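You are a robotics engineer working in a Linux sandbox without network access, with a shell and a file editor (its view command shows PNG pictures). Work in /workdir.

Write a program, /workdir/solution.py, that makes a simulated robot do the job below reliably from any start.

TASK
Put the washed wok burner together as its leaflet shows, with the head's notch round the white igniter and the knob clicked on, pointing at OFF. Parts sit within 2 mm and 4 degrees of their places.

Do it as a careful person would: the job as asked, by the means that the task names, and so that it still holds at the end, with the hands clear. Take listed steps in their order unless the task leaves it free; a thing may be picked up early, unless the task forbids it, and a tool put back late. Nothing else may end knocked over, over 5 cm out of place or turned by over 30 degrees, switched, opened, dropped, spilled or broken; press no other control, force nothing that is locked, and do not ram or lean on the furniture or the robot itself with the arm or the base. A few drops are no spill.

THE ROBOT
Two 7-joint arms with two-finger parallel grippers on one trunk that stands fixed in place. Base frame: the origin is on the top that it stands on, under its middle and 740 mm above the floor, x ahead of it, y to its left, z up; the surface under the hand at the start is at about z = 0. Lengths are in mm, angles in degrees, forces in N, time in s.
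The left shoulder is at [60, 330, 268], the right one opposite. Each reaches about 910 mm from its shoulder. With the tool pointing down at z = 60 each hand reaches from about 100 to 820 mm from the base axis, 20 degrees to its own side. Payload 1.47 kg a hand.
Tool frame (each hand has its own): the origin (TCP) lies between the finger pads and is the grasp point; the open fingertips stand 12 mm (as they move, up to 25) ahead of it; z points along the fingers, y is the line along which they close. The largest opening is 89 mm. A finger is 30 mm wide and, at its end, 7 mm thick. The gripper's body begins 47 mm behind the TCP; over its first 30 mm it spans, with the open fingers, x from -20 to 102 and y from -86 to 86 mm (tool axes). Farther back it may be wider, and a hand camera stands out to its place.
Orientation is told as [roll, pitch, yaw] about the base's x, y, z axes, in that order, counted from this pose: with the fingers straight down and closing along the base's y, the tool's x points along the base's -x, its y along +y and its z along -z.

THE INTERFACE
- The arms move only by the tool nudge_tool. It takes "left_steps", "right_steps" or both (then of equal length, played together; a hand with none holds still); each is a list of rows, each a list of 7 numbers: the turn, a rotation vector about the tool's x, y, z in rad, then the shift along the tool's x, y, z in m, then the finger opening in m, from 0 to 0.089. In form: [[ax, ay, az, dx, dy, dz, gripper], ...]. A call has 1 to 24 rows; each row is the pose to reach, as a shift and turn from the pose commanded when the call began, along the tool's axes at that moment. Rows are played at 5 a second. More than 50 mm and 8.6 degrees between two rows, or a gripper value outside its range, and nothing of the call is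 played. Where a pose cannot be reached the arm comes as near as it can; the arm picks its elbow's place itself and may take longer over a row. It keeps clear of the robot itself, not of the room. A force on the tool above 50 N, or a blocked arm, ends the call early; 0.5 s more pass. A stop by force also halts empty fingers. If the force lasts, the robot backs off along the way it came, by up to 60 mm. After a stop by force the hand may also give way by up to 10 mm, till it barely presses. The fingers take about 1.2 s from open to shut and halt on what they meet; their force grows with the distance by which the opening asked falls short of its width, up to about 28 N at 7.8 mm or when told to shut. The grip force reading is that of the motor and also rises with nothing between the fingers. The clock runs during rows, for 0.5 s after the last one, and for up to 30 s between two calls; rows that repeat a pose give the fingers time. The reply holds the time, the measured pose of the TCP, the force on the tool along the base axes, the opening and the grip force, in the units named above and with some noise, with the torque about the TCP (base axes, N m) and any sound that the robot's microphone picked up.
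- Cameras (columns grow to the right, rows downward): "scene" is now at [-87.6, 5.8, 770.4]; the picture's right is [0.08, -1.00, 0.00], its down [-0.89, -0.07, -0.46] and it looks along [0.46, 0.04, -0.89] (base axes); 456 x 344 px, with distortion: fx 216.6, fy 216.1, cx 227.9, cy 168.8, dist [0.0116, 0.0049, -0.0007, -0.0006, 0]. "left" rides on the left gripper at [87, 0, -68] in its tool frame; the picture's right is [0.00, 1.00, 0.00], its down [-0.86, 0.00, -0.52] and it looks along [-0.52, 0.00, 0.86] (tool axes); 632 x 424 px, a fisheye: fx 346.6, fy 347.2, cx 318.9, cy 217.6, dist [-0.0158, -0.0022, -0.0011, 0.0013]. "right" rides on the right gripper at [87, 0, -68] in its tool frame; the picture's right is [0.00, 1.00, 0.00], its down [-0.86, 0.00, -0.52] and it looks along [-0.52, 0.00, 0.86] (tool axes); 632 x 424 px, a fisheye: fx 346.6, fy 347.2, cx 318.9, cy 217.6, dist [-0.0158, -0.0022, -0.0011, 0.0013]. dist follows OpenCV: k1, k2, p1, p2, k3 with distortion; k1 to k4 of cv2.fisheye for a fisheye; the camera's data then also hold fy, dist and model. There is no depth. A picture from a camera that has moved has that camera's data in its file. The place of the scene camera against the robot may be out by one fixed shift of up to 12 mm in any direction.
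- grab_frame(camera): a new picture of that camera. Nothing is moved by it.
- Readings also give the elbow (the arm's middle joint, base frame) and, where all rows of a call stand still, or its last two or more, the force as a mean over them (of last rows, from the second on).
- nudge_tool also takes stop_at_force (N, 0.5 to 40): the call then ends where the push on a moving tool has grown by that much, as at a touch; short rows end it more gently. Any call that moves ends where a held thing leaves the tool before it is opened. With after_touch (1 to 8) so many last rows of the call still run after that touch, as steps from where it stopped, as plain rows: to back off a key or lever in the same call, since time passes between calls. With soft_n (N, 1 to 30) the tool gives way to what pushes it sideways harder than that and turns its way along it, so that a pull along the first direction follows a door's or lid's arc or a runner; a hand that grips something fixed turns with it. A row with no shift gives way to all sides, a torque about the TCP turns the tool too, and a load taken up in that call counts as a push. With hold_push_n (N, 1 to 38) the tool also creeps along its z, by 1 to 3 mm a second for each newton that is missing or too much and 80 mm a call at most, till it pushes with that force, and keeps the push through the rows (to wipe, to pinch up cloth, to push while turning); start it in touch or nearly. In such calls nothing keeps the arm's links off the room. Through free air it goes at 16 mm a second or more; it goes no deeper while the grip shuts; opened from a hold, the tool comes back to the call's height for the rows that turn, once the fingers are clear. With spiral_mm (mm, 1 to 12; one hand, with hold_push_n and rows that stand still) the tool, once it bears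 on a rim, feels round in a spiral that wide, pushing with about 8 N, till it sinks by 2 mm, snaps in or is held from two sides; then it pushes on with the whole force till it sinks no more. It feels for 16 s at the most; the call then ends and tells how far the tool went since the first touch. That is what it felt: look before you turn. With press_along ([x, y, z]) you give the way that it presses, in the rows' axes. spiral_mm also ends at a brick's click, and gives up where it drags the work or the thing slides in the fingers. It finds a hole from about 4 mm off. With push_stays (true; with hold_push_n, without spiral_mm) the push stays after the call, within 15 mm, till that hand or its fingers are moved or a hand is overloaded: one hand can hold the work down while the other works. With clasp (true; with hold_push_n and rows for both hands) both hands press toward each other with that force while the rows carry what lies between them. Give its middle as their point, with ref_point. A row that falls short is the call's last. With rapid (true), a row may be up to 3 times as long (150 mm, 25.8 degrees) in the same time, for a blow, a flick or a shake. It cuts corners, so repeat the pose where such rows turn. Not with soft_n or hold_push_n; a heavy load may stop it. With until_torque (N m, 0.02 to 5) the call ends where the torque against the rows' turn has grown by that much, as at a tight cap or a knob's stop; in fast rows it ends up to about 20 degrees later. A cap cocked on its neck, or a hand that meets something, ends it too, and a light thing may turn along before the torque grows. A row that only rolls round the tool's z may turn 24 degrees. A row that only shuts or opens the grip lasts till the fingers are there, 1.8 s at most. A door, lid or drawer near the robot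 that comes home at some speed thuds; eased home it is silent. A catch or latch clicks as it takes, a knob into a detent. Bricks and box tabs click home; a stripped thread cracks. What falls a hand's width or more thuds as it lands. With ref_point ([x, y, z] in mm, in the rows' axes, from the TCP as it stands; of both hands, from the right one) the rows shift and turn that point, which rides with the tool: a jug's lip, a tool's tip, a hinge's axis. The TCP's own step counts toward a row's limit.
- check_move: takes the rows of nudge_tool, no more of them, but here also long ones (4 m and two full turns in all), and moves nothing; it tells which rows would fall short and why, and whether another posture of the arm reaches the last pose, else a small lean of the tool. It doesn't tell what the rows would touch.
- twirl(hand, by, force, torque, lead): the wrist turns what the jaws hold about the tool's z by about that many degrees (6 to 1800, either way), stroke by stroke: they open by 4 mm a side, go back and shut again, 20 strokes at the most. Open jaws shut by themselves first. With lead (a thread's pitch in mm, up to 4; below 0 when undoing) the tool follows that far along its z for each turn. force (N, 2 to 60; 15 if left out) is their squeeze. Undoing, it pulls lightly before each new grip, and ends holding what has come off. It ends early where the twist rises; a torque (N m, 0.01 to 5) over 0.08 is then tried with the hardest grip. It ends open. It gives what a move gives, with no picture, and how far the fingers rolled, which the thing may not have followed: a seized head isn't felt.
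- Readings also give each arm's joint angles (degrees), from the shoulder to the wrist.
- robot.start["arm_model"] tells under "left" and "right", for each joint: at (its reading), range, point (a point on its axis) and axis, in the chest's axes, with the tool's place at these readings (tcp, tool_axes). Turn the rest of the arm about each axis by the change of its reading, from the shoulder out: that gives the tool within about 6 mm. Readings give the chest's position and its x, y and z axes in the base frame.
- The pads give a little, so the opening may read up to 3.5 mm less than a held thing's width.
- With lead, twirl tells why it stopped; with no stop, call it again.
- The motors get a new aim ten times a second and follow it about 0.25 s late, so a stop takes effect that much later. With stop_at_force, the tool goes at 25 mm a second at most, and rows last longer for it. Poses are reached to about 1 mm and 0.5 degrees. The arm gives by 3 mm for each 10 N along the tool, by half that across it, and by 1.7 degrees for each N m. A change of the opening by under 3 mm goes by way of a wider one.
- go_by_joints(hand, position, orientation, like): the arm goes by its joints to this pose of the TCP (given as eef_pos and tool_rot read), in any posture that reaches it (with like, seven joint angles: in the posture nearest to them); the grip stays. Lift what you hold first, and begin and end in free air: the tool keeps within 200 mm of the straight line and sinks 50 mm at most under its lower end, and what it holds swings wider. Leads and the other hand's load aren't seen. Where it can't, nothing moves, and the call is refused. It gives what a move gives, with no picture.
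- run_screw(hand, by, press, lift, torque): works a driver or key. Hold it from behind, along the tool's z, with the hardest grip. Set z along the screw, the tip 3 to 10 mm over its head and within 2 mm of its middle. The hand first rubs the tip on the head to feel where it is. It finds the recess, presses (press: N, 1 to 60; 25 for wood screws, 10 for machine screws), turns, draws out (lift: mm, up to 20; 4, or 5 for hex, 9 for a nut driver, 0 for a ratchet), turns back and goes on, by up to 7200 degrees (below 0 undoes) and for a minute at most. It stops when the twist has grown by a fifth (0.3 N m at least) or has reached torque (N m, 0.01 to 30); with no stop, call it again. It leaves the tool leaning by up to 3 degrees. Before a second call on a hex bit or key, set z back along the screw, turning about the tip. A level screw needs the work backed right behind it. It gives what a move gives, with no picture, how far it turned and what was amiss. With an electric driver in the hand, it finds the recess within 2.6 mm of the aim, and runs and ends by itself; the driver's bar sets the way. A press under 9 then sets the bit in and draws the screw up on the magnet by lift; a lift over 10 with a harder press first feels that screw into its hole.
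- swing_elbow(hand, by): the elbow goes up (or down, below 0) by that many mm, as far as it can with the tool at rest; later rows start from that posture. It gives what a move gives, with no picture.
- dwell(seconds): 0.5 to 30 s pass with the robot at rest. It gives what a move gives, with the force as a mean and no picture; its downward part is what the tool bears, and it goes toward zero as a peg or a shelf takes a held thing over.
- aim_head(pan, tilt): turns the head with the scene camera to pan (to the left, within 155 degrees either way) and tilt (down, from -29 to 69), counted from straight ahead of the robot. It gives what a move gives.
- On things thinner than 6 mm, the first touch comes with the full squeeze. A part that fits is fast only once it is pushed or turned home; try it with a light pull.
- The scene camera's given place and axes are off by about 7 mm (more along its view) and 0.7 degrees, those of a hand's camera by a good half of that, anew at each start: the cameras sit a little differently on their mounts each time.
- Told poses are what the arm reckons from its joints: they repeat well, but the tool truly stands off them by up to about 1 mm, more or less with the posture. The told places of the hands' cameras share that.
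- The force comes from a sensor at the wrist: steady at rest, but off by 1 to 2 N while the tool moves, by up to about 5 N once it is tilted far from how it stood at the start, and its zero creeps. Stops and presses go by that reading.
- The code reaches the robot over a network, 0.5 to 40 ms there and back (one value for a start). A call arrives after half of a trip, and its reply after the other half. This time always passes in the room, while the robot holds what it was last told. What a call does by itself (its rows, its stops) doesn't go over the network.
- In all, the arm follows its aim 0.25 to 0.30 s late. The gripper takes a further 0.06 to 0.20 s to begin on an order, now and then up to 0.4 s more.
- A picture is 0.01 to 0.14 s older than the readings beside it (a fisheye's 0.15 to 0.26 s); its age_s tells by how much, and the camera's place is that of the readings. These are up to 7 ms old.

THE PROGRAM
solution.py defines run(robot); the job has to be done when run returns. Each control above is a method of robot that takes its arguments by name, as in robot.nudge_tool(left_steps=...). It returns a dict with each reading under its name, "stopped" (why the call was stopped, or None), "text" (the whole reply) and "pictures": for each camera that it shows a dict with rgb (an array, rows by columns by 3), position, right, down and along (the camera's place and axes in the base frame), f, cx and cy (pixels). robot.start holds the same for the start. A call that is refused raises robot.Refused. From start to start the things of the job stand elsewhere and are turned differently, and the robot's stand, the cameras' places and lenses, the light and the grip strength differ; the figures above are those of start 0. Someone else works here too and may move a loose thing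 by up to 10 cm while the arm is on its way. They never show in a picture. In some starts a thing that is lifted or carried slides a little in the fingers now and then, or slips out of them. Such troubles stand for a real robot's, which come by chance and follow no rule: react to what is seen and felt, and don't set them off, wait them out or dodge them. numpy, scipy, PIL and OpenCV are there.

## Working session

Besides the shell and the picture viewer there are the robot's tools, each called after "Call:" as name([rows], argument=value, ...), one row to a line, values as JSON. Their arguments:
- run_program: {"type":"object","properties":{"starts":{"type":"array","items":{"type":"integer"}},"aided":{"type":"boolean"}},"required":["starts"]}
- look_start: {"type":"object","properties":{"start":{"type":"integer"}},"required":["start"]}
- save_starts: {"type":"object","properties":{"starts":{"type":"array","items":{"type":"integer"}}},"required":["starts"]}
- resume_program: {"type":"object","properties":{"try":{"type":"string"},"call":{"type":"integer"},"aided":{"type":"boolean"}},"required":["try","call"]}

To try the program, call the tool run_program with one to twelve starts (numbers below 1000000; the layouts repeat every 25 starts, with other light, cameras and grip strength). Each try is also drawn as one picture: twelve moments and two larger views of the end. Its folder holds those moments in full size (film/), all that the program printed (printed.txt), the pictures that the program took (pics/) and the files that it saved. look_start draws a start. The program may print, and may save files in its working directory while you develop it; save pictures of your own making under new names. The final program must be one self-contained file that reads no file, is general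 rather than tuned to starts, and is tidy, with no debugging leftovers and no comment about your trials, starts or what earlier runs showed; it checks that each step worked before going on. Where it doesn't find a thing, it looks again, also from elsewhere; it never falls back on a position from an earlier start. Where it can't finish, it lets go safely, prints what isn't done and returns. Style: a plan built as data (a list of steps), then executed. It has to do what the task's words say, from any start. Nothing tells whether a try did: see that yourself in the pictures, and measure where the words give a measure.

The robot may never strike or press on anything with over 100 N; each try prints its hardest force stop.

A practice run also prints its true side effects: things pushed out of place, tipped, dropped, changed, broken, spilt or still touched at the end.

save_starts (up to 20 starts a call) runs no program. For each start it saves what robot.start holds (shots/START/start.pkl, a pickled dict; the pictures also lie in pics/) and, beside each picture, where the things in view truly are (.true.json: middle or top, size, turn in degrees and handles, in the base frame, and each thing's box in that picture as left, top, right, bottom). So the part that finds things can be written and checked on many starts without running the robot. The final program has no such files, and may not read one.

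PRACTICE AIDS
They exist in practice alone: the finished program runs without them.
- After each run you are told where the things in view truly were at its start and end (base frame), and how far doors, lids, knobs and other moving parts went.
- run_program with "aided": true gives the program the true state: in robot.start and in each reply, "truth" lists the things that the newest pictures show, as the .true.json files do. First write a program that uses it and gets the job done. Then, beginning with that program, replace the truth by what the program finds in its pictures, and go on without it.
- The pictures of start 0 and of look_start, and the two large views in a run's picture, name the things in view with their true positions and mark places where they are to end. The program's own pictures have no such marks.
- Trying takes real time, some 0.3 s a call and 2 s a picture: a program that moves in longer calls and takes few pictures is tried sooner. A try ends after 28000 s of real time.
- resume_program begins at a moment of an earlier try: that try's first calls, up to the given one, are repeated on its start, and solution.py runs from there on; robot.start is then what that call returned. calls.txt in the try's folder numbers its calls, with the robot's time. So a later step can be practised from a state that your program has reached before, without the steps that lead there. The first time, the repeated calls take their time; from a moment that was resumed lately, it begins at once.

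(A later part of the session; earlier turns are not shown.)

Call:
run_program(starts=[18,26,13,10,27,29,30,31,34,35,36,37], aided=true)

```text
start 18: the program ran to its end; ended at 519 s after 355 calls; force stops 0; side effects: none; picture: runs/017_start18/film.png
truly, at the start (base frame, mm): wok burner body middle [337.0, 139.0, 44.0], turned -88.0 degrees; drip pan middle [437.0, -76.0, 17.0], turned 5.0 degrees; burner head middle [192.0, -105.0, 22.0], turned 64.0 degrees; large brass flame ring middle [231.0, 634.0, 16.0], turned 84.0 degrees; black ring cover middle [224.0, 382.0, 14.0], turned -142.0 degrees; small brass flame crown middle [457.0, 423.0, 17.0], turned -21.0 degrees; small black burner cap middle [414.0, 320.0, 14.0], turned -45.0 degrees; square iron grate middle [393.0, 586.0, 32.0], turned 85.0 degrees; iron wok ring middle [507.0, -251.0, 24.0], turned -103.0 degrees; gas knob middle [304.0, -297.0, 23.0], turned -122.0 degrees; wok burner leaflet middle [644.0, 168.0, 133.0], turned -90.0 degrees; burner board middle [368.0, -172.0, 5.0], turned -91.0 degrees; grate board middle [341.0, 475.0, 5.0], turned -90.0 degrees
truly, at the end (base frame, mm): wok burner body middle [337.0, 139.0, 44.0], turned -88.0 degrees; drip pan middle [355.0, 140.0, 63.0], turned -24.0 degrees; burner head middle [355.0, 140.0, 72.0], turned -88.0 degrees; large brass flame ring middle [356.0, 140.0, 84.0], turned -93.0 degrees; black ring cover middle [356.0, 140.0, 89.0], turned -82.0 degrees; small brass flame crown middle [356.0, 140.0, 85.0], turned -94.0 degrees; small black burner cap middle [356.0, 140.0, 92.0], turned -88.0 degrees; square iron grate middle [354.0, 140.0, 83.0], turned 2.0 degrees; iron wok ring middle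 [355.0, 140.0, 118.0], turned -88.0 degrees; gas knob middle [234.0, 75.0, 71.0], turned -87.0 degrees

start 26: the program ran to its end; ended at 695 s after 444 calls; force stops 0; side effects: none; picture: runs/017_start26/film.png
truly, at the start (base frame, mm): wok burner body middle [343.0, 94.0, 44.0], turned -90.0 degrees; drip pan middle [425.0, -137.0, 17.0], turned -88.0 degrees; burner head middle [259.0, -132.0, 26.0], turned 2.0 degrees; large brass flame ring middle [210.0, 532.0, 16.0], turned -19.0 degrees; black ring cover middle [175.0, 367.0, 11.0], turned 93.0 degrees; small brass flame crown middle [468.0, 364.0, 17.0], turned 165.0 degrees; small black burner cap middle [300.0, 312.0, 14.0], turned -7.0 degrees; square iron grate middle [504.0, 519.0, 32.0], turned 165.0 degrees; iron wok ring middle [452.0, -393.0, 24.0], turned -58.0 degrees; gas knob middle [263.0, -219.0, 23.0], turned -152.0 degrees; wok burner leaflet middle [642.0, 90.0, 133.0], turned -90.0 degrees; burner board middle [358.0, -228.0, 5.0], turned -88.0 degrees; grate board middle [367.0, 432.0, 5.0], turned -91.0 degrees
truly, at the end (base frame, mm): wok burner body middle [343.0, 94.0, 44.0], turned -90.0 degrees; drip pan middle [361.0, 94.0, 63.0], turned -118.0 degrees; burner head middle [360.0, 94.0, 72.0], turned -89.0 degrees; large brass flame ring middle [360.0, 94.0, 84.0], turned -18.0 degrees; black ring cover middle [360.0, 95.0, 89.0], turned -26.0 degrees; small black burner cap middle [360.0, 94.0, 92.0], turned -66.0 degrees; square iron grate middle [360.0, 94.0, 83.0], turned 91.0 degrees; iron wok ring middle [360.0, 95.0, 118.0], turned 1.0 degrees; gas knob middle [238.0, 33.0, 71.0], turned -89.0 degrees
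Trying again with the black ring cover, as the fingers missed it.
Trying again with the black ring cover, as the fingers missed it.
Trying again with the black ring cover, as it slipped out of the fingers.
Trying again with the black ring cover, as it slipped out of the fingers.
Trying again with the black ring cover, as it slipped out of the fingers.

start 13: the program ran to its end; ended at 547 s after 365 calls; force stops 0; side effects: none; picture: runs/017_start13/film.png
truly, at the start (base frame, mm): wok burner body middle [356.0, 50.0, 44.0], turned -92.0 degrees; drip pan middle [429.0, -197.0, 17.0], turned -90.0 degrees; burner head middle [199.0, -235.0, 26.0], turned -103.0 degrees; large brass flame ring middle [288.0, 540.0, 14.0], turned 154.0 degrees; black ring cover middle [221.0, 371.0, 14.0], turned 147.0 degrees; small brass flame crown middle [344.0, 357.0, 17.0], turned -87.0 degrees; small black burner cap middle [432.0, 223.0, 14.0], turned 152.0 degrees; square iron grate middle [526.0, 432.0, 32.0], turned 24.0 degrees; iron wok ring middle [509.0, -404.0, 23.0], turned -58.0 degrees; gas knob middle [211.0, -341.0, 23.0], turned 147.0 degrees; burner board middle [359.0, -286.0, 5.0], turned -90.0 degrees; grate board middle [361.0, 362.0, 5.0], turned -88.0 degrees; wok burner leaflet middle [647.0, 51.0, 133.0], turned -89.0 degrees
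truly, at the end (base frame, mm): wok burner body middle [356.0, 50.0, 44.0], turned -92.0 degrees; drip pan middle [374.0, 50.0, 63.0], turned -138.0 degrees; burner head middle [374.0, 49.0, 72.0], turned -92.0 degrees; large brass flame ring middle [374.0, 50.0, 84.0], turned -32.0 degrees; black ring cover middle [373.0, 51.0, 89.0], turned 101.0 degrees; small brass flame crown middle [374.0, 50.0, 85.0], turned -134.0 degrees; small black burner cap middle [374.0, 49.0, 92.0], turned 30.0 degrees; square iron grate middle [374.0, 50.0, 83.0], turned -92.0 degrees; iron wok ring middle [373.0, 50.0, 118.0], turned -2.0 degrees; gas knob middle [248.0, -6.0, 71.0], turned -92.0 degrees

start 10: the program ran to its end; ended at 538 s after 356 calls; force stops 0; side effects: none; picture: runs/017_start10/film.png
truly, at the start (base frame, mm): wok burner body middle [364.0, 44.0, 44.0], turned -88.0 degrees; drip pan middle [412.0, -237.0, 17.0], turned -98.0 degrees; burner head middle [211.0, -172.0, 26.0], turned 158.0 degrees; large brass flame ring middle [245.0, 546.0, 13.0], turned -102.0 degrees; black ring cover middle [293.0, 394.0, 14.0], turned 163.0 degrees; small brass flame crown middle [244.0, 231.0, 17.0], turned 147.0 degrees; small black burner cap middle [490.0, 278.0, 14.0], turned -156.0 degrees; square iron grate middle [493.0, 471.0, 32.0], turned -144.0 degrees; iron wok ring middle [351.0, -414.0, 24.0], turned -121.0 degrees; gas knob middle [221.0, -396.0, 23.0], turned -63.0 degrees; wok burner leaflet middle [645.0, 85.0, 133.0], turned -89.0 degrees; burner board middle [331.0, -315.0, 5.0], turned -98.0 degrees; grate board middle [352.0, 359.0, 5.0], turned -87.0 degrees
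truly, at the end (base frame, mm): wok burner body middle [364.0, 44.0, 44.0], turned -88.0 degrees; drip pan middle [383.0, 45.0, 63.0], turned -127.0 degrees; burner head middle [382.0, 45.0, 72.0], turned -88.0 degrees; large brass flame ring middle [383.0, 44.0, 84.0], turned 34.0 degrees; black ring cover middle [382.0, 44.0, 89.0], turned 128.0 degrees; small black burner cap middle [382.0, 44.0, 92.0], turned 98.0 degrees; square iron grate middle [382.0, 45.0, 83.0], turned 92.0 degrees; iron wok ring middle [382.0, 45.0, 118.0], turned -88.0 degrees; gas knob middle [261.0, -20.0, 71.0], turned -88.0 degrees
Trying again with the black ring cover, as it slipped out of the fingers.

start 27: the program ran to its end; ended at 635 s after 413 calls; force stops 0; side effects: none; picture: runs/017_start27/film.png
truly, at the start (base frame, mm): wok burner body middle [299.0, -4.0, 44.0], turned -90.0 degrees; drip pan middle [345.0, -239.0, 17.0], turned -132.0 degrees; burner head middle [146.0, -197.0, 22.0], turned 4.0 degrees; large brass flame ring middle [240.0, 332.0, 16.0], turned -2.0 degrees; black ring cover middle [152.0, 198.0, 13.0], turned 138.0 degrees; small brass flame crown middle [347.0, 160.0, 17.0], turned -54.0 degrees; small black burner cap middle [452.0, 186.0, 14.0], turned -115.0 degrees; square iron grate middle [428.0, 360.0, 32.0], turned -84.0 degrees; iron wok ring middle [395.0, -510.0, 23.0], turned -57.0 degrees; gas knob middle [203.0, -419.0, 23.0], turned 155.0 degrees; wok burner leaflet middle [592.0, -10.0, 133.0], turned -90.0 degrees; burner board middle [322.0, -325.0, 5.0], turned -90.0 degrees; grate board middle [322.0, 305.0, 5.0], turned -90.0 degrees
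truly, at the end (base frame, mm): wok burner body middle [299.0, -4.0, 44.0], turned -90.0 degrees; drip pan middle [316.0, -3.0, 63.0], turned -145.0 degrees; burner head middle [316.0, -4.0, 72.0], turned -91.0 degrees; large brass flame ring middle [316.0, -3.0, 84.0], turned -16.0 degrees; black ring cover middle [316.0, -3.0, 89.0], turned -87.0 degrees; small black burner cap middle [317.0, -4.0, 92.0], turned 41.0 degrees; square iron grate middle [317.0, -4.0, 83.0], turned 180.0 degrees; iron wok ring middle [316.0, -3.0, 118.0], turned 0.0 degrees; gas knob middle [193.0, -63.0, 71.0], turned -91.0 degrees
Trying again with the black ring cover, as it slipped out of the fingers.
Trying again with the black burner cap, as it slipped out of the fingers.
Trying again with the wok ring, as it slipped out of the fingers.

start 29: the program ran to its end; ended at 499 s after 346 calls; force stops 0; side effects: none; picture: runs/017_start29/film.png
truly, at the start (base frame, mm): wok burner body middle [302.0, 184.0, 44.0], turned -87.0 degrees; drip pan middle [408.0, -60.0, 17.0], turned -84.0 degrees; burner head middle [262.0, -128.0, 26.0], turned -171.0 degrees; large brass flame ring middle [239.0, 640.0, 16.0], turned -45.0 degrees; black ring cover middle [203.0, 486.0, 14.0], turned 135.0 degrees; small brass flame crown middle [257.0, 369.0, 17.0], turned -138.0 degrees; small black burner cap middle [451.0, 344.0, 14.0], turned -101.0 degrees; square iron grate middle [506.0, 537.0, 32.0], turned 151.0 degrees; iron wok ring middle [513.0, -284.0, 21.0], turned -96.0 degrees; gas knob middle [204.0, -256.0, 23.0], turned 93.0 degrees; burner board middle [348.0, -155.0, 5.0], turned -84.0 degrees; wok burner leaflet middle [643.0, 197.0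, 133.0], turned -89.0 degrees; grate board middle [360.0, 502.0, 5.0], turned -89.0 degrees
truly, at the end (base frame, mm): wok burner body middle [302.0, 184.0, 44.0], turned -87.0 degrees; drip pan middle [319.0, 185.0, 63.0], turned -81.0 degrees; burner head middle [319.0, 184.0, 72.0], turned -88.0 degrees; large brass flame ring middle [320.0, 185.0, 84.0], turned 166.0 degrees; black ring cover middle [319.0, 185.0, 89.0], turned 32.0 degrees; small black burner cap middle [320.0, 185.0, 92.0], turned -52.0 degrees; square iron grate middle [318.0, 185.0, 83.0], turned -177.0 degrees; iron wok ring middle [319.0, 185.0, 118.0], turned -87.0 degrees; gas knob middle [200.0, 118.0, 71.0], turned -86.0 degrees
Trying again with the drip pan, as the fingers met something beside it.

start 30: the program ran to its end; ended at 509 s after 346 calls; force stops 0; side effects: none; picture: runs/017_start30/film.png
truly, at the start (base frame, mm): wok burner body middle [345.0, 92.0, 44.0], turned -91.0 degrees; drip pan middle [442.0, -137.0, 17.0], turned -90.0 degrees; burner head middle [196.0, -122.0, 22.0], turned -110.0 degrees; large brass flame ring middle [262.0, 559.0, 16.0], turned -54.0 degrees; black ring cover middle [204.0, 299.0, 13.0], turned 82.0 degrees; small brass flame crown middle [250.0, 423.0, 17.0], turned -176.0 degrees; small black burner cap middle [348.0, 274.0, 14.0], turned 66.0 degrees; square iron grate middle [496.0, 483.0, 32.0], turned 107.0 degrees; iron wok ring middle [439.0, -408.0, 23.0], turned 147.0 degrees; gas knob middle [247.0, -247.0, 23.0], turned 175.0 degrees; burner board middle [372.0, -225.0, 5.0], turned -90.0 degrees; wok burner leaflet middle [646.0, 54.0, 133.0], turned -91.0 degrees; grate board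 middle [372.0, 405.0, 5.0], turned -90.0 degrees
truly, at the end (base frame, mm): wok burner body middle [345.0, 92.0, 44.0], turned -91.0 degrees; drip pan middle [363.0, 91.0, 63.0], turned -123.0 degrees; burner head middle [363.0, 92.0, 72.0], turned -90.0 degrees; large brass flame ring middle [363.0, 91.0, 84.0], turned -159.0 degrees; black ring cover middle [363.0, 91.0, 89.0], turned 110.0 degrees; small black burner cap middle [363.0, 91.0, 92.0], turned -66.0 degrees; square iron grate middle [363.0, 91.0, 83.0], turned -1.0 degrees; iron wok ring middle [363.0, 92.0, 118.0], turned 178.0 degrees; gas knob middle [238.0, 35.0, 71.0], turned -91.0 degrees

start 31: the program ran to its end; ended at 538 s after 370 calls; force stops 0; side effects: none; picture: runs/017_start31/film.png
truly, at the start (base frame, mm): wok burner body middle [344.0, 44.0, 44.0], turned -88.0 degrees; drip pan middle [362.0, -201.0, 17.0], turned 101.0 degrees; burner head middle [202.0, -149.0, 26.0], turned 91.0 degrees; large brass flame ring middle [198.0, 513.0, 16.0], turned 109.0 degrees; black ring cover middle [227.0, 375.0, 14.0], turned 80.0 degrees; small brass flame crown middle [148.0, 170.0, 8.0], turned 27.0 degrees; small black burner cap middle [386.0, 225.0, 14.0], turned -173.0 degrees; square iron grate middle [489.0, 436.0, 32.0], turned 46.0 degrees; iron wok ring middle [318.0, -454.0, 24.0], turned -110.0 degrees; gas knob middle [219.0, -315.0, 23.0], turned 49.0 degrees; burner board middle [338.0, -292.0, 5.0], turned -94.0 degrees; grate board middle [340.0, 365.0, 5.0], turned -97.0 degrees; wok burner leaflet middle [640.0, 52.0, 133.0], turned -89.0 degrees
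truly, at the end (base frame, mm): wok burner body middle [344.0, 44.0, 44.0], turned -88.0 degrees; drip pan middle [362.0, 45.0, 63.0], turned 59.0 degrees; burner head middle [361.0, 44.0, 72.0], turned -87.0 degrees; large brass flame ring middle [362.0, 44.0, 84.0], turned 80.0 degrees; black ring cover middle [362.0, 44.0, 89.0], turned 96.0 degrees; small black burner cap middle [362.0, 45.0, 92.0], turned 99.0 degrees; square iron grate middle [361.0, 45.0, 83.0], turned 2.0 degrees; iron wok ring middle [362.0, 44.0, 118.0], turned -88.0 degrees; gas knob middle [241.0, -20.0, 71.0], turned -88.0 degrees

start 34: the program ran to its end; ended at 725 s after 503 calls; force stops 0; side effects: none; picture: runs/017_start34/film.png
truly, at the start (base frame, mm): wok burner body middle [347.0, 133.0, 44.0], turned -89.0 degrees; drip pan middle [415.0, -98.0, 17.0], turned -90.0 degrees; burner head middle [235.0, -120.0, 26.0], turned 66.0 degrees; large brass flame ring middle [208.0, 639.0, 15.0], turned -90.0 degrees; black ring cover middle [171.0, 475.0, 11.0], turned -141.0 degrees; small brass flame crown middle [438.0, 443.0, 17.0], turned -92.0 degrees; small black burner cap middle [250.0, 331.0, 14.0], turned 89.0 degrees; square iron grate middle [377.0, 595.0, 37.0], turned 103.0 degrees; iron wok ring middle [395.0, -337.0, 24.0], turned -112.0 degrees; gas knob middle [209.0, -307.0, 23.0], turned 37.0 degrees; wok burner leaflet middle [637.0, 51.0, 133.0], turned -91.0 degrees; grate board middle [356.0, 502.0, 5.0], turned -89.0 degrees; burner board middle [345.0, -186.0, 5.0], turned -90.0 degrees
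truly, at the end (base frame, mm): wok burner body middle [347.0, 133.0, 44.0], turned -89.0 degrees; drip pan middle [364.0, 134.0, 63.0], turned -99.0 degrees; burner head middle [364.0, 134.0, 72.0], turned -88.0 degrees; large brass flame ring middle [365.0, 135.0, 84.0], turned 92.0 degrees; black ring cover middle [365.0, 134.0, 89.0], turned -96.0 degrees; small brass flame crown middle [365.0, 134.0, 85.0], turned 98.0 degrees; small black burner cap middle [365.0, 134.0, 92.0], turned 166.0 degrees; square iron grate middle [364.0, 134.0, 83.0], turned 91.0 degrees; iron wok ring middle [365.0, 135.0, 118.0], turned -89.0 degrees; gas knob middle [243.0, 72.0, 71.0], turned -86.0 degrees
Trying again with the brass flame ring, as it slipped out of the fingers.
Trying again with the brass flame crown, as it slipped out of the fingers.
Trying again with the brass flame crown, as it slipped out of the fingers.

start 35: the program ran to its end; ended at 569 s after 391 calls; force stops 0; side effects: none; picture: runs/017_start35/film.png
truly, at the start (base frame, mm): wok burner body middle [364.0, 44.0, 44.0], turned -88.0 degrees; drip pan middle [412.0, -237.0, 17.0], turned -98.0 degrees; burner head middle [211.0, -172.0, 26.0], turned 158.0 degrees; large brass flame ring middle [245.0, 546.0, 13.0], turned -102.0 degrees; black ring cover middle [293.0, 394.0, 14.0], turned 163.0 degrees; small brass flame crown middle [244.0, 231.0, 17.0], turned 147.0 degrees; small black burner cap middle [490.0, 278.0, 14.0], turned -156.0 degrees; square iron grate middle [493.0, 471.0, 32.0], turned -144.0 degrees; iron wok ring middle [351.0, -414.0, 24.0], turned -121.0 degrees; gas knob middle [221.0, -396.0, 23.0], turned -63.0 degrees; burner board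 middle [331.0, -315.0, 5.0], turned -98.0 degrees; grate board middle [352.0, 359.0, 5.0], turned -87.0 degrees; wok burner leaflet middle [645.0, 85.0, 133.0], turned -89.0 degrees
truly, at the end (base frame, mm): wok burner body middle [364.0, 44.0, 44.0], turned -88.0 degrees; drip pan middle [382.0, 45.0, 63.0], turned -35.0 degrees; burner head middle [382.0, 45.0, 72.0], turned -89.0 degrees; large brass flame ring middle [383.0, 45.0, 84.0], turned 50.0 degrees; black ring cover middle [382.0, 46.0, 89.0], turned 150.0 degrees; small black burner cap middle [382.0, 45.0, 92.0], turned 145.0 degrees; square iron grate middle [382.0, 45.0, 83.0], turned -178.0 degrees; iron wok ring middle [382.0, 45.0, 118.0], turned -88.0 degrees; gas knob middle [261.0, -20.0, 71.0], turned -88.0 degrees
Trying again with the drip pan, as the fingers missed it.

start 36: the program ran to its end; ended at 557 s after 389 calls; force stops 0; side effects: none; picture: runs/017_start36/film.png
truly, at the start (base frame, mm): wok burner body middle [310.0, 81.0, 44.0], turned -92.0 degrees; drip pan middle [417.0, -143.0, 17.0], turned -86.0 degrees; burner head middle [220.0, -190.0, 26.0], turned 90.0 degrees; large brass flame ring middle [214.0, 531.0, 16.0], turned 19.0 degrees; black ring cover middle [212.0, 359.0, 14.0], turned 16.0 degrees; small brass flame crown middle [194.0, 245.0, 13.0], turned -110.0 degrees; small black burner cap middle [382.0, 266.0, 14.0], turned 47.0 degrees; square iron grate middle [497.0, 533.0, 32.0], turned 85.0 degrees; iron wok ring middle [473.0, -395.0, 22.0], turned 15.0 degrees; gas knob middle [300.0, -312.0, 23.0], turned -159.0 degrees; wok burner leaflet middle [637.0, 110.0, 133.0], turned -90.0 degrees; grate board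 middle [359.0, 425.0, 5.0], turned -89.0 degrees; burner board middle [352.0, -235.0, 5.0], turned -86.0 degrees
truly, at the end (base frame, mm): wok burner body middle [310.0, 81.0, 44.0], turned -92.0 degrees; drip pan middle [328.0, 81.0, 63.0], turned -88.0 degrees; burner head middle [328.0, 80.0, 72.0], turned -91.0 degrees; large brass flame ring middle [328.0, 81.0, 84.0], turned -13.0 degrees; black ring cover middle [328.0, 81.0, 89.0], turned 58.0 degrees; small black burner cap middle [328.0, 80.0, 92.0], turned -61.0 degrees; square iron grate middle [328.0, 80.0, 83.0], turned 88.0 degrees; iron wok ring middle [328.0, 80.0, 118.0], turned -2.0 degrees; gas knob middle [203.0, 24.0, 71.0], turned -91.0 degrees

start 37: the program ran to its end; ended at 1411 s after 916 calls; force stops 1, the hardest at 50 N; side effects: none; picture: runs/017_start37/film.png
truly, at the start (base frame, mm): wok burner body middle [331.0, 90.0, 44.0], turned -90.0 degrees; drip pan middle [400.0, -187.0, 17.0], turned -94.0 degrees; burner head middle [238.0, -143.0, 26.0], turned 108.0 degrees; large brass flame ring middle [191.0, 602.0, 12.0], turned 69.0 degrees; black ring cover middle [320.0, 323.0, 14.0], turned 175.0 degrees; small brass flame crown middle [502.0, 200.0, 8.0], turned 95.0 degrees; small black burner cap middle [480.0, 327.0, 14.0], turned -75.0 degrees; square iron grate middle [424.0, 516.0, 32.0], turned -114.0 degrees; iron wok ring middle [401.0, -399.0, 24.0], turned 21.0 degrees; gas knob middle [221.0, -372.0, 23.0], turned 154.0 degrees; burner board middle [324.0, -270.0, 5.0], turned -94.0 degrees; wok burner leaflet middle [643.0, 88.0, 133.0], turned -92.0 degrees; grate board middle [350.0, 418.0, 5.0], turned -87.0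 degrees
truly, at the end (base frame, mm): wok burner body middle [332.0, 94.0, 44.0], turned -91.0 degrees; drip pan middle [349.0, 93.0, 63.0], turned -121.0 degrees; burner head middle [349.0, 94.0, 72.0], turned -91.0 degrees; large brass flame ring middle [349.0, 94.0, 84.0], turned -112.0 degrees; black ring cover middle [350.0, 94.0, 89.0], turned 174.0 degrees; small brass flame crown middle [349.0, 93.0, 85.0], turned -145.0 degrees; small black burner cap middle [350.0, 94.0, 92.0], turned 0.0 degrees; square iron grate middle [349.0, 93.0, 83.0], turned 89.0 degrees; iron wok ring middle [350.0, 92.0, 118.0], turned 89.0 degrees; gas knob middle [226.0, 35.0, 71.0], turned -91.0 degrees
Trying again with the square grate, as it slipped out of the fingers.
Trying again with the gas knob, as the burner is not where it stood.
```

```bash
cd /workdir && grep -n "square grate" runs/017_start37/log.txt | head -5; awk '/== square grate/{f=1} f' runs/017_start37/log.txt | cut -c1-230 | head -190
```

```text
14:[53 p14]   survey square grate 0.55 at [424.4 514.3   3.5] t3.1 y66.1 | ERR [ 1.  -0.3 -1. ] yaw 0.1 true tilt 3
139:[234 p51] == square grate 234 357.4
141:[238 p52]   recognise square grate 1 0.84 at [424.1 514.3   4.4] t3.3 y66.1 | ERR [ 0.7 -0.2 -0.1] yaw 0.1 true tilt 3
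143:[241 p53]   recognise square grate 2 0.84 at [424.1 514.3   4.4] t3.2 y66.1 | ERR [ 0.8 -0.2 -0.1] yaw 0.1 true tilt 3
150:[254 p54] == square grate 254 389.0
[234 p51] == square grate 234 357.4
[234 p51]   choose left cost 1.3 hold cost 0.0 up 0.0 yaw 156 tilt 3
[238 p52]   recognise square grate 1 0.84 at [424.1 514.3   4.4] t3.3 y66.1 | ERR [ 0.7 -0.2 -0.1] yaw 0.1 true tilt 3
[238 p52]   choose left cost 1.0 hold cost 0.0 up 0.0 yaw 156 tilt 3
[241 p53]   recognise square grate 2 0.84 at [424.1 514.3   4.4] t3.2 y66.1 | ERR [ 0.8 -0.2 -0.1] yaw 0.1 true tilt 3
[241 p53]   choose left cost 1.0 hold cost 0.0 up 0.0 yaw 156 tilt 3
[244 p53]   down [ 0.16 -0.12 -0.18 -0.15  0.02 -0.03]
[245 p53]   gripped 8.1 8.1
[249 p54]   held 0.15 change [ -4.04 -11.67  27.97 -24.05  13.34   1.89] at [433.8 508.  148. ] t29.1 y68.7 | ERR [ 37.5 -10.8  58. ] yaw 2.7 true tilt 58
[252 p54] STOPPED go_by_joints stopped (left hand): the held thing left the tool; the commanded pose is now the measured one
[252 p54] TROUBLE it slipped out of the fingers
[254 p54] == square grate 254 389.0
[254 p54]   choose left cost 0.8 hold cost 0.0 up 0.0 yaw 178 tilt 1
[257 p55]   recognise square grate 1 0.13 at [369.5 133.4  70. ] t0.1 y88.3 | ERR [ 101.5 -231.7   60.5] yaw -12.7 true tilt 0
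[260 p56]   search square grate 0.38 at [269.2 365.3   9. ] t0.0 y10.4 | ERR [ 1.2  0.3 -0.5] yaw -0.6 true tilt 0
[263 p57]   recognise square grate 1 0.88 at [268.2 364.9   8.7] t0.0 y10.4 | ERR [ 0.2 -0.1 -0.8] yaw -0.6 true tilt 0
[263 p57]   choose left cost 1.1 hold cost 0.0 up 0.0 yaw -170 tilt 0
[266 p58]   recognise square grate 2 0.87 at [268.1 365.    8.8] t0.1 y10.4 | ERR [ 0.1 -0.  -0.7] yaw -0.6 true tilt 0
[266 p58]   choose left cost 1.0 hold cost 0.0 up 0.0 yaw -170 tilt 0
[269 p58]   down [ 0.1   0.6  -0.14  0.27  0.16 -0.09]
[270 p58]   gripped 8.1 8.1
[274 p59]   held 0.19 change [-17.04  -0.65  26.13   0.39  23.71  -0.03] at [251.5 361.3 140.7] t24.2 y10.3 | ERR [-44.4  -7.7  57.8] yaw -0.7 true tilt 61
[278 p60]   held 0.47 change [-17.84   1.19  29.86   0.76  30.91  -0.11] at [350.4 106.2 118.2] t30.8 y-90.3 | ERR [ 1.9  4.2 35.8] yaw -0.3 true tilt 18
[278 p60]   burner [0.58 0.38 0.18 0.16 0.54 0.   0.  ] [ 0.2   0.33 -0.24 -0.12 -0.03  0.11] [[0.4, 0.0], [-0.3, 0.2], [0.3, 0.3], [0.7, 0.4], [-0.0, -0.4], [0.0, -0.1]]
[279 p60]   entry [ 0.2   0.46  0.12 -0.17  2.95 -0.09]
[280 p60]   felt [13.03 51.9  23.83  0.32]
[282 p61]   held 0.33 change [ 0.56 -0.33  0.16 -0.09  0.58  0.14] at [349.8 102.2 106.9] t24.3 y-90.2 | ERR [ 0.5  3.9 26.9] yaw -0.2 true tilt 17
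[282 p61]   burner [0.62 0.43 0.13 0.34 0.61 0.   0.02] [ 0.12  0.37  0.01 -0.11 -0.05  0.12] [[0.3, -0.4], [-0.3, 0.2], [0.2, 0.3], [0.8, 0.3], [-0.0, -0.4], [0.0, -0.1]]
[282 p61]   lowered drop 0.0 seen [12.14 51.86 24.4   0.14] [ 0.3 -0.1 -3.8]
[286 p62]   held 0.43 change [-2.36 -1.26  5.45 -1.39  0.5  -0.13] at [348.4  92.   89.3] t4.4 y-90.2 | ERR [0.1 2.  9.7] yaw -0.2 true tilt 18
[286 p62]   burner [0.5  0.69 0.17 0.   0.54 0.   0.  ] [ 0.01  0.22  0.19 -0.03 -0.11  0.18] [[0.3, -0.8], [-0.2, 0.4], [0.2, 0.3], [1.0, 0.6], [-0.0, -0.4], [0.0, -0.1]]
[287 p62]   entry [ 2.16 -0.46  1.25  0.07  6.21  0.05]
[288 p62]   felt [ 2.73 26.67  1.29  0.09]
[290 p63]   held 0.42 change [-1.24 -0.1   0.66 -0.06  0.12  0.02] at [349.4  87.9  82.8] t0.9 y-90.1 | ERR [-0.2  0.7  5.3] yaw -0.1 true tilt 17
[290 p63]   burner [0.45 0.71 0.23 0.   0.45 0.   0.07] [ 0.27  0.1  -0.13 -0.11 -0.14  0.21] [[0.3, -1.0], [-0.0, 0.6], [0.2, 0.3], [1.1, 0.6], [-0.0, -0.4], [0.0, -0.1]]
[290 p63]   lowered drop 4.0 seen [ 1.8  27.88  1.    0.15] [ 0.8  0.4 -1.3]
[294 p64]   held 0.44 change [-3.59  1.86  1.06  1.62  1.57  0.05] at [352.4  81.3  69.8] t6.4 y-90.0 | ERR [ 2.5 -0.8 -5.9] yaw 0.0 true tilt 15
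[294 p64]   burner [0.62 0.78 0.1  0.   0.05 0.   0.15] [ 0.38  0.18  0.14 -0.12 -0.13  0.1 ] [[0.2, -1.1], [-0.1, 0.5], [0.2, 0.3], [1.1, 0.5], [-0.0, -0.4], [0.0, 0.1]]
[295 p64]   entry [ 4.55 -0.04  2.38  0.31  7.71  0.18]
[296 p64]   felt [15.77 -0.19  7.82  0.17]
[298 p65]   held 0.55 change [-2.4   0.34  5.16 -2.45  0.77 -0.2 ] at [351.5  77.1  59.8] t7.4 y-90.3 | ERR [ 2.5 -1.4 -8.9] yaw -0.3 true tilt 10
[298 p65]   burner [0.55 0.74 0.02 0.   0.   0.   0.24] [ 0.46  0.31 -0.14 -0.14 -0.06  0.15] [[0.2, -1.1], [-0.1, 0.5], [0.2, 0.3], [1.1, 0.5], [-0.0, -0.4], [0.0, 0.4]]
[298 p65]   lowered drop 4.0 seen [12.87  4.88  7.27  0.26] [-0.3 -4.2 -0.9]
[302 p66]   held 0.55 change [ 3.49 -0.21  0.23  4.91 -6.4  -0.18] at [349.9  74.3  70.3] t14.8 y-90.0 | ERR [ 0.6 -1.  -5.1] yaw 0.0 true tilt 13
[302 p66]   burner [0.65 0.77 0.   0.   0.   0.   0.38] [ 0.28  0.24  0.14 -0.09 -0.1   0.17] [[0.2, -1.1], [-0.1, 0.5], [0.2, 0.3], [1.1, 0.5], [-0.0, -0.4], [0.0, 0.5]]
[303 p66]   entry [ 6.22 -0.86  1.86  0.39  7.31  0.5 ]
[304 p66]   felt [14.34  1.68  7.44  0.09]
[306 p67]   held 0.74 change [-0.26  0.8   6.68 -0.75  1.95 -0.29] at [351.6  76.7  63.3] t5.6 y-90.3 | ERR [-0.4 -0.7 -0.4] yaw -0.3 true tilt 5
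[306 p67]   burner [0.62 0.77 0.   0.   0.15 0.2  0.12] [ 0.59  0.05 -0.02 -0.13 -0.06  0.05] [[0.2, -1.2], [-0.1, 0.5], [0.2, 0.3], [1.1, 0.4], [-0.0, -0.2], [0.1, 0.5]]
[306 p67]   lowered drop 6.0 seen [13.08  8.23  5.43  0.12] [-1.4 -2.4 -1. ]
[310 p68]   held 0.71 change [ 0.78 -0.51 -1.94  0.06 -1.51  0.1 ] at [350.7  77.1  68. ] t9.1 y-90.2 | ERR [-0.5 -0.6 -0.9] yaw -0.2 true tilt 9
[310 p68]   burner [0.63 0.75 0.   0.   0.   0.   0.41] [ 0.23  0.07  0.02 -0.16 -0.08  0.15] [[0.2, -1.2], [-0.1, 0.5], [0.2, 0.3], [1.1, 0.4], [-0.0, -0.2], [0.1, 0.5]]
[311 p68]   entry [ 8.33 -0.94  1.86  0.33  7.68  0.76]
[312 p68]   felt [15.59  1.5   7.72  0.19]
[314 p69]   held 0.8 change [-2.12  0.66  5.07 -0.62  4.05 -0.08] at [351.6  76.9  61.2] t3.8 y-90.2 | ERR [ 0.5 -0.2 -0.3] yaw -0.2 true tilt 4
[314 p69]   burner [0.62 0.76 0.   0.   0.16 0.21 0.  ] [ 0.34  0.29  0.04 -0.12 -0.1   0.04] [[0.1, -1.1], [-0.1, 0.5], [0.2, 0.3], [1.1, 0.3], [-0.0, -0.3], [0.1, 0.5]]
[314 p69]   lowered drop 6.0 seen [13.09  6.14  3.68  0.07] [-0.8 -4.3 -1. ]
[318 p70]   held 0.73 change [ 1.18 -0.38 -2.39 -0.21 -1.63  0.14] at [351.2  77.   68.3] t9.2 y-90.1 | ERR [ 0.1 -0.7 -0.6] yaw -0.1 true tilt 9
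[318 p70]   burner [0.66 0.75 0.   0.   0.   0.   0.36] [ 0.54  0.11  0.   -0.17 -0.07  0.02] [[0.1, -1.1], [-0.1, 0.5], [0.2, 0.3], [1.1, 0.3], [-0.0, -0.3], [0.1, 0.6]]
[319 p70]   entry [ 7.35 -0.57  3.08  0.42  7.84  0.53]
[320 p70]   felt [16.24  0.66  7.97  0.12]
[322 p71]   held 0.84 change [-2.64 -0.46  5.29 -0.23  3.97  0.1 ] at [350.5  76.8  60.6] t4.2 y-90.2 | ERR [ 0.3 -0.2  0. ] yaw -0.2 true tilt 4
[322 p71]   burner [0.67 0.7  0.   0.   0.22 0.   0.  ] [ 0.45  0.16 -0.02 -0.12 -0.08  0.01] [[0.1, -1.1], [-0.1, 0.5], [0.2, 0.3], [1.1, 0.3], [-0.0, -0.3], [0.1, 0.6]]
[322 p71]   lowered drop 6.0 seen [12.92  5.56  4.05  0.  ] [ 0.  -5.1 -0.7]
[326 p72]   held 0.79 change [ 0.84 -0.17 -1.6  -0.37 -1.26  0.05] at [351.1  76.9  68.4] t8.8 y-90.1 | ERR [-0.1  0.1  0.6] yaw -0.1 true tilt 9
[326 p72]   burner [0.7  0.74 0.   0.   0.16 0.   0.36] [ 0.41  0.21  0.01 -0.14 -0.04 -0.02] [[-0.0, -1.0], [-0.1, 0.5], [0.2, 0.3], [1.1, 0.4], [-0.0, -0.3], [0.1, 0.7]]
[327 p72]   entry [ 7.54 -1.24  3.28  0.34  7.76  0.27]
[328 p72]   felt [16.04  1.25  7.77  0.06]
[330 p73]   held 0.75 change [-1.35 -0.11  1.93 -0.21  1.25 -0.05] at [351.1  75.4  58.1] t6.7 y-90.2 | ERR [-0.  -0.4 -3.6] yaw -0.2 true tilt 4
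[330 p73]   burner [0.67 0.71 0.   0.   0.16 0.   0.  ] [ 0.37 -0.07 -0.02 -0.13 -0.06 -0.  ] [[-0.1, -1.0], [-0.1, 0.5], [0.2, 0.3], [1.1, 0.4], [-0.0, -0.3], [0.1, 0.7]]
[330 p73]   lowered drop 6.0 seen [14.15  3.    6.52  0.01] [ 0.9 -4.3 -1.4]
[336 p74]   burner [0.57 0.81 0.17 0.62 0.56 0.   0.66] [ 0.57  0.32 -0.27 -0.12 -0.07 -0.05] [[-0.1, -1.0], [-0.2, 0.7], [0.1, 0.4], [0.8, 0.4], [-0.0, -0.3], [0.4, 0.6]]
[336 p74]   check 1 0.76 [12.67 -0.7   0.2   0.12] at [350.8  77.   54.3] t0.2 y-90.1 | ERR [-0.2 -0.9 -1.2] yaw -0.1 true tilt 0
[340 p75]   burner [0.62 0.8  0.15 0.74 0.69 0.   0.57] [-0.05  0.38  0.27  0.12 -0.04  0.03] [[-0.0, -1.0], [-0.2, 0.6], [0.2, 0.6], [0.8, 0.5], [-0.0, -0.3], [0.3, 0.3]]
[340 p75]   check 2 0.75 [12.66 -0.68  0.18  0.01] at [351.   77.   54.4] t0.2 y-90.2 | ERR [ 0.  -0.9 -1.1] yaw -0.2 true tilt 0
[344 p76]   burner [0.63 0.78 0.44 0.69 0.71 0.   0.63] [ 0.3   0.43  0.37  0.01 -0.2  -0.04] [[-0.0, -1.0], [-0.1, 0.7], [0.4, 0.6], [0.7, 0.4], [-0.0, -0.3], [0.7, 0.3]]
[344 p76]   check 3 0.75 [12.62 -0.69  0.15  0.02] at [351.   77.   54.3] t0.2 y-90.2 | ERR [ 0.  -0.9 -1.2] yaw -0.2 true tilt 0
[344 p76] == square grate 344 507.8
[344 p76]   choose left cost 0.9 hold cost 0.0 up 0.0 yaw 180 tilt 0
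[347 p77]   recognise square grate 1 0.84 at [351.5  77.5  54.8] t0.1 y-90.2 | ERR [ 0.5 -0.5 -0.7] yaw -0.2 true tilt 0
[347 p77]   choose left cost 0.8 hold cost 0.0 up 0.0 yaw 180 tilt 0
[350 p78]   recognise square grate 2 0.84 at [351.4  77.4  54.8] t0.1 y-90.2 | ERR [ 0.4 -0.6 -0.7] yaw -0.2 true tilt 0
[350 p78]   choose left cost 0.8 hold cost 0.0 up 0.0 yaw 180 tilt 0
[353 p78]   down [ 0.48  0.26  0.19 -0.03 -0.27  0.04]
[354 p78]   gripped 8.1 8.1
[358 p79]   held 0.82 change [ 0.22 -1.42 -1.75 -1.65  0.02 -0.12] at [349.1  77.3 112.5] t1.7 y-90.3 | ERR [0.9 0.3 0. ] yaw -0.3 true tilt 2
[362 p80]   held 0.8 change [ -0.08 -11.39 -10.72 -12.33   0.     0.13] at [337.4  89.6  72.6] t12.6 y-90.2 | ERR [ 0.4 -0.4 -0.5] yaw -0.2 true tilt 13
[362 p80]   burner [0.53 0.78 0.19 0.65 0.68 0.   0.76] [-0.05  0.32  0.35  0.1  -0.44  0.05] [[0.0, -0.9], [-0.1, 0.6], [0.3, 0.7], [0.7, 0.4], [-0.0, -0.3], [0.6, 0.3]]
[363 p80]   entry [-2.59  0.11 -0.86  0.17 -0.24  0.08]
[364 p80]   felt [11.62 12.56  8.69  0.03]
[366 p81]   held 0.79 change [ 0.25 -0.41 -0.6  -0.51 -0.37 -0.09] at [337.   89.9  67.3] t8.9 y-90.2 | ERR [ 0.2 -0.1 -0.5] yaw -0.2 true tilt 9
[366 p81]   burner [0.45 0.79 0.3  0.72 0.73 0.   0.8 ] [-0.06  0.28  0.31  0.14 -0.35  0.07] [[0.1, -1.0], [-0.2, 0.5], [0.2, 0.6], [0.6, 0.4], [-0.0, -0.3], [0.6, 0.3]]
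[366 p81]   lowered drop 0.0 seen [12.16 12.07  9.2   0.05] [-2.6 -0.7 -1.2]
[370 p82]   held 0.81 change [ 0.34 -7.55 -7.26 -9.01 -0.15  0.04] at [337.   89.6  67.9] t9.3 y-90.1 | ERR [ 0.5 -0.4  0. ] yaw -0.1 true tilt 9
[370 p82]   burner [0.52 0.76 0.32 0.77 0.86 0.   0.82] [ 0.05  0.5   0.25  0.17 -0.15  0.06] [[0.1, -1.0], [-0.3, 0.4], [0.1, 0.6], [0.7, 0.4], [-0.0, -0.3], [0.6, 0.3]]
[371 p82]   entry [-3.96  0.97 -2.48  0.23 -0.14  0.13]
[372 p82]   felt [ 7.75 10.94  3.51  0.12]
[374 p83]   held 0.81 change [-0.07 -5.12 -2.79 -3.51 -0.29  0.1 ] at [336.6  89.2  64.3] t6.8 y-90.1 | ERR [-0.1  0.2 -0.4] yaw -0.1 true tilt 7
[374 p83]   burner [0.53 0.81 0.33 0.74 0.8  0.   0.82] [-0.05  0.42  0.12  0.19 -0.12  0.01] [[0.0, -1.0], [-0.4, 0.4], [0.1, 0.5], [0.6, 0.4], [-0.0, -0.3], [0.6, 0.3]]
[374 p83]   lowered drop 0.0 seen [12.56  9.18  6.89  0.04] [-6.7 -0.9 -0.3]
[378 p84]   held 0.86 change [  0.29  -9.    -8.01 -10.18  -0.19   0.04] at [337.   89.4  68.5] t9.8 y-90.1 | ERR [ 0.6  0.3 -0.4] yaw -0.1 true tilt 10
[378 p84]   burner [0.58 0.8  0.34 0.77 0.74 0.   0.75] [ 0.1   0.49  0.01  0.14 -0.11  0.04] [[0.1, -0.9], [-0.5, 0.4], [0.1, 0.5], [0.6, 0.4], [-0.0, -0.3], [0.6, 0.3]]
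[379 p84]   entry [-4.29  0.86 -3.23  0.14  1.28 -0.01]
[380 p84]   felt [ 8.47 10.01  3.66  0.09]
[382 p85]   held 0.87 change [ 0.12 -4.32 -1.93 -2.9  -0.09 -0.02] at [336.7  89.5  64. ] t6.4 y-90.1 | ERR [ 0.8  0.4 -0.7] yaw -0.1 true tilt 6
[382 p85]   burner [0.61 0.81 0.43 0.83 0.76 0.   0.84] [ 0.2   0.58  0.42  0.17 -0.14  0.03] [[0.0, -0.9], [-0.5, 0.5], [0.1, 0.4], [0.5, 0.3], [-0.0, -0.3], [0.6, 0.3]]
[382 p85]   lowered drop 0.0 seen [12.7   8.57  6.48  0.08] [-3.3  0.8 -2.2]
[386 p86]   held 0.85 change [ -0.3  -10.55  -8.61 -11.74   0.16   0.14] at [335.4  90.5  69.6] t9.9 y-90.1 | ERR [ 0.1  0.2 -0.3] yaw -0.1 true tilt 10
[386 p86]   burner [0.58 0.74 0.5  0.8  0.77 0.   0.88] [ 0.26  0.55  0.47  0.13 -0.06  0.09] [[0.0, -0.9], [-0.6, 0.5], [0.1, 0.4], [0.5, 0.3], [-0.0, -0.3], [0.7, 0.2]]
[387 p86]   entry [-3.73  1.58 -6.4   0.08  2.2   0.16]
[388 p86]   felt [ 5.74 13.52  1.57  0.06]
[390 p87]   held 0.84 change [ 0.08 -7.16 -5.77 -7.29 -0.22  0.32] at [336.8  89.5  63.2] t5.8 y-90.0 | ERR [ 0.6 -0.6 -0.4] yaw -0.0 true tilt 6
[390 p87]   burner [0.38 0.7  0.38 0.72 0.77 0.   0.89] [ 0.23  0.23  0.7   0.04 -0.09 -0.06] [[-0.1, -0.9], [-0.5, 0.3], [0.1, 0.4], [0.6, 0.3], [-0.0, -0.3], [0.7, 0.2]]
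[390 p87]   lowered drop 1.5 seen [12.7   7.53  5.86  0.22] [-5.3 -1.1 -0.6]
[394 p88]   held 0.81 change [ -0.69 -10.82  -8.67 -12.38   0.42   0.4 ] at [335.5  90.1  70.3] t10.3 y-89.9 | ERR [ 0.4 -0.2 -0.6] yaw 0.1 true tilt 10
[394 p88]   burner [0.28 0.74 0.4  0.72 0.75 0.   0.88] [ 0.35  0.17  0.77  0.08 -0.03  0.03] [[-0.1, -0.9], [-0.3, 0.2], [0.1, 0.5], [0.6, 0.3], [-0.0, -0.3], [0.7, 0.2]]
[395 p88]   entry [-1.97  0.55 -6.58  0.33  2.41  0.39]
[396 p88]   felt [ 7.19 13.43  0.7   0.15]
[398 p89]   held 0.83 change [ 0.33 -5.82 -4.84 -6.49 -0.27  0.08] at [336.8  88.7  64.9] t6.9 y-90.0 | ERR [ 0.1 -0.4  0.2] yaw 0.0 true tilt 7
[398 p89]   burner [0.26 0.71 0.42 0.63 0.73 0.43 0.8 ] [ 0.17 -0.06  0.71  0.04 -0.11  0.03] [[-0.1, -0.9], [-0.2, 0.1], [-0.0, 0.5], [0.5, 0.3], [-0.1, -0.3], [0.8, 0.2]]
[398 p89]   lowered drop 6.0 seen [12.59  9.13  6.94  0.17] [-2.4 -0.5 -1.9]
[402 p90]   held 0.84 change [-0.89 -8.93 -7.3  -9.49  1.02  0.02] at [338.   89.9  71.7] t6.6 y-90.0 | ERR [ 0.1 -0.8 -0.9] yaw -0.0 true tilt 7
[402 p90]   burner [0.6  0.69 0.45 0.62 0.77 0.   0.75] [-0.14 -0.1   0.52  0.09 -0.11  0.17] [[-0.1, -0.9], [-0.1, 0.0], [0.1, 0.4], [0.4, 0.3], [-0.1, -0.3], [1.1, 0.3]]
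[403 p90]   entry [-0.22  2.89 -2.03 -0.86  3.91  1.57]
[404 p90]   felt [ 3.52 14.27  2.57  1.08]
[406 p91]   held 0.82 change [-0.   -1.93 -3.35 -2.44 -0.07 -0.4 ] at [346.1  86.8  66.7] t1.8 y-91.5 | ERR [ 0.3 -0.1 -0.8] yaw -0.5 true tilt 2
[406 p91]   burner [0.29 0.65 0.34 0.53 0.67 0.   0.63] [ 0.73  0.2   0.44 -0.19 -0.05  0.03] [[-0.5, -1.0], [-0.1, 0.1], [-0.1, 0.2], [0.4, 0.5], [-0.1, -0.3], [1.3, 0.1]]
[406 p91]   lowered drop 6.0 seen [ 4.9  11.19  2.07  1.31] [ 0.5 -0.6  1.4]
[410 p92]   held 0.82 change [ 0.14 -0.03 -0.23 -0.03  0.09 -0.06] at [351.   87.1  80.8] t4.9 y-91.0 | ERR [ 0.8 -0.7 -0.8] yaw -0.0 true tilt 5
[410 p92]   burner [0.59 0.74 0.26 0.6  0.74 0.   0.52] [ 0.86  0.42  0.43 -0.1   0.04  0.03] [[-0.5, -1.2], [0.0, 0.3], [-0.3, 0.2], [0.4, 0.6], [-0.1, -0.3], [1.4, 0.1]]
[411 p92]   entry [-0.33  3.07 -2.08 -0.92  4.45  1.74]
[412 p92]   felt [ 3.47 23.26  4.53  1.16]
[414 p93]   held 0.83 change [ 0.15  0.14  0.13  0.   -0.02  0.03] at [350.5  86.4  78.9] t4.4 y-91.3 | ERR [ 0.5 -0.2 -0.7] yaw -0.3 true tilt 4
[414 p93]   burner [0.5  0.75 0.37 0.58 0.75 0.   0.6 ] [ 0.95  0.39  0.48 -0.05  0.01  0.12] [[-0.6, -1.2], [0.2, 0.4], [-0.2, 0.1], [0.4, 0.6], [-0.1, -0.3], [1.6, 0.1]]
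[414 p93]   lowered drop 6.0 seen [ 3.55 23.39  4.48  1.22] [ 0.7  0.4 -2.3]
[420 p94]   burner [0.44 0.75 0.5  0.67 0.76 0.69 0.67] [ 0.67  0.74  0.53 -0.01  0.06 -0.05] [[-0.7, -1.2], [0.5, 0.6], [-0.2, 0.1], [0.5, 0.7], [-0.2, -0.4], [1.2, 0.0]]
[420 p94]   check 1 0.82 [2.67 2.   2.5  0.38] at [348.5  87.   57. ] t2.4 y-90.6 | ERR [-0.6 -1.1 -1.5] yaw 0.4 true tilt 2
[421 p94] STOPPED go_by_joints stopped (left hand): the force on the tool passed its limit at 50 N (the readings are from after the stop); the commanded pose is now the measured one
[421 p94] EXTRA {'stops so far': '1, the hardest at 50 N'}
[422 p94] EXTRA {'stops so far': '1, the hardest at 50 N'}
[423 p94] EXTRA {'stops so far': '1, the hardest at 50 N'}
[424 p94] EXTRA {'stops so far': '1, the hardest at 50 N'}
[425 p94] EXTRA {'stops so far': '1, the hardest at 50 N'}
[426 p95]   burner [0.46 0.68 0.22 0.73 0.77 0.   0.26] [ 1.68  3.45  0.25  0.13  0.14 -0.45] [[-0.7, -0.8], [0.4, 0.5], [-0.1, -0.0], [0.6, 0.6], [-0.2, -0.4], [0.3, -0.3]]
[426 p95]   check 2 0.32 [2.64 0.51 0.8  0.89] at [350.1  87.1  55.5] t0.7 y-91.1 | ERR [-0.1 -6.2  0. ] yaw -1.1 true tilt 0
[427 p95] EXTRA {'stops so far': '1, the hardest at 50 N'}
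[428 p95] EXTRA {'stops so far': '1, the hardest at 50 N'}
[429 p95] EXTRA {'stops so far': '1, the hardest at 50 N'}
[430 p96]   burner [0.47 0.73 0.57 0.64 0.72 0.16 0.68] [ 1.96  3.46  0.36 -0.15  0.13 -0.33] [[-0.7, -0.7], [0.4, 0.5], [-0.0, -0.0], [0.7, 0.4], [-0.2, -0.5], [0.2, 0.1]]
[430 p96]   check 3 0.41 [1.84 0.43 1.03 0.15] at [350.7  88.4  55.5] t1.0 y-90.3 | ERR [ 0.2 -4.6 -0. ] yaw -0.3 true tilt 0
[430 p96] == square grate 430 628.2
[430 p96]   choose left cost 1.4 hold cost 0.0 up 0.0 yaw 90 tilt 1
[431 p96] EXTRA {'stops so far': '1, the hardest at 50 N'}
[432 p96] EXTRA {'stops so far': '1, the hardest at 50 N'}
[433 p97]   recognise square grate 1 0.83 at [350.4  93.1  54.7] t0.0 y-90.0 | ERR [ 0.4  0.1 -0.8] yaw -0.0 true tilt 0
[433 p97]   choose left cost 1.0 hold cost 0.0 up 0.0 yaw 90 tilt 0
[434 p97] EXTRA {'stops so far': '1, the hardest at 50 N'}
[435 p97] EXTRA {'stops so far': '1, the hardest at 50 N'}
[436 p98]   recognise square grate 2 0.83 at [350.5  92.9  54.7] t0.0 y-90.0 | ERR [ 0.5 -0.2 -0.8] yaw -0.0 true tilt 0
[436 p98]   choose left cost 1.0 hold cost 0.0 up 0.0 yaw 90 tilt 0
[437 p98] EXTRA {'stops so far': '1, the hardest at 50 N'}
[438 p98] EXTRA {'stops so far': '1, the hardest at 50 N'}
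[439 p98] EXTRA {'stops so far': '1, the hardest at 50 N'}
[439 p98]   down [ 0.33 -0.49 -0.07  0.12  0.02 -0.11]
[440 p98] EXTRA {'stops so far': '1, the hardest at 50 N'}
[440 p98]   gripped 8.1 8.1
[441 p98] EXTRA {'stops so far': '1, the hardest at 50 N'}
[442 p98] EXTRA {'stops so far': '1, the hardest at 50 N'}
[443 p98] EXTRA {'stops so far': '1, the hardest at 50 N'}
[444 p99]   held 0.79 change [-0.12  0.66 -0.6  -0.07  0.22 -0.23] at [351.5  93.4 114.2] t0.2 y-90.0 | ERR [ 0.4  0.3 -0.3] yaw -0.0 true tilt 0
[445 p99] EXTRA {'stops so far': '1, the hardest at 50 N'}
[446 p99] EXTRA {'stops so far': '1, the hardest at 50 N'}
[447 p99] EXTRA {'stops so far': '1, the hardest at 50 N'}
[448 p100]   held 0.81 change [ -9.24  -1.34 -10.46  -0.17  10.63  -0.11] at [337.8  89.1  70.9] t11.4 y-0.5 | ERR [ 0.3  0.  -0.1] yaw -0.5 true tilt 11
[448 p100]   burner [0.48 0.6  0.05 0.58 0.49 0.   0.62] [ 0.93  3.44 -0.19 -0.03 -0.04 -0.29] [[-0.3, -0.7], [0.4, 0.5], [-0.1, 0.2], [0.7, 0.6], [-0.2, -0.5], [0.2, 0.1]]
[449 p100] EXTRA {'stops so far': '1, the hardest at 50 N'}
[449 p100]   entry [-3.82  0.66 -0.85 -0.21 -0.41  0.39]
[450 p100] EXTRA {'stops so far': '1, the hardest at 50 N'}
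[450 p100]   felt [11.61 10.85  6.65  0.38]
[451 p100] EXTRA {'stops so far': '1, the hardest at 50 N'}
[452 p101]   held 0.81 change [-1.88  0.57 -0.62  0.01  0.79  0.19] at [337.5  89.5  65.2] t7.4 y-0.7 | ERR [ 0.  -0.5 -0.5] yaw -0.7 true tilt 7
[452 p101]   burner [0.41 0.76 0.23 0.7  0.75 0.   0.74] [ 1.07  3.55  0.06 -0.09 -0.08 -0.15] [[-0.1, -0.7], [0.4, 0.5], [-0.1, 0.2], [0.7, 0.7], [-0.2, -0.5], [0.1, 0.0]]
[452 p101]   lowered drop 0.0 seen [13.3  10.11  7.37  0.32] [-2.5 -1.6 -2.3]
[453 p101] EXTRA {'stops so far': '1, the hardest at 50 N'}
[454 p101] EXTRA {'stops so far': '1, the hardest at 50 N'}
[455 p101] EXTRA {'stops so far': '1, the hardest at 50 N'}
[456 p102]   held 0.79 change [-7.9   0.08 -8.2   0.32  9.41 -0.02] at [338.   91.5  68.4] t9.7 y-0.7 | ERR [ 0.7 -0.5 -0.5] yaw -0.7 true tilt 10
[456 p102]   burner [0.49 0.78 0.25 0.71 0.85 0.   0.84] [ 1.34  3.66  0.36 -0.04 -0.02 -0.35] [[-0.2, -0.7], [0.4, 0.5], [-0.2, 0.3], [0.7, 0.7], [-0.2, -0.5], [0.1, 0.0]]
[457 p102] EXTRA {'stops so far': '1, the hardest at 50 N'}
[457 p102]   entry [-5.37  0.82 -3.32  0.   -1.    0.18]
```

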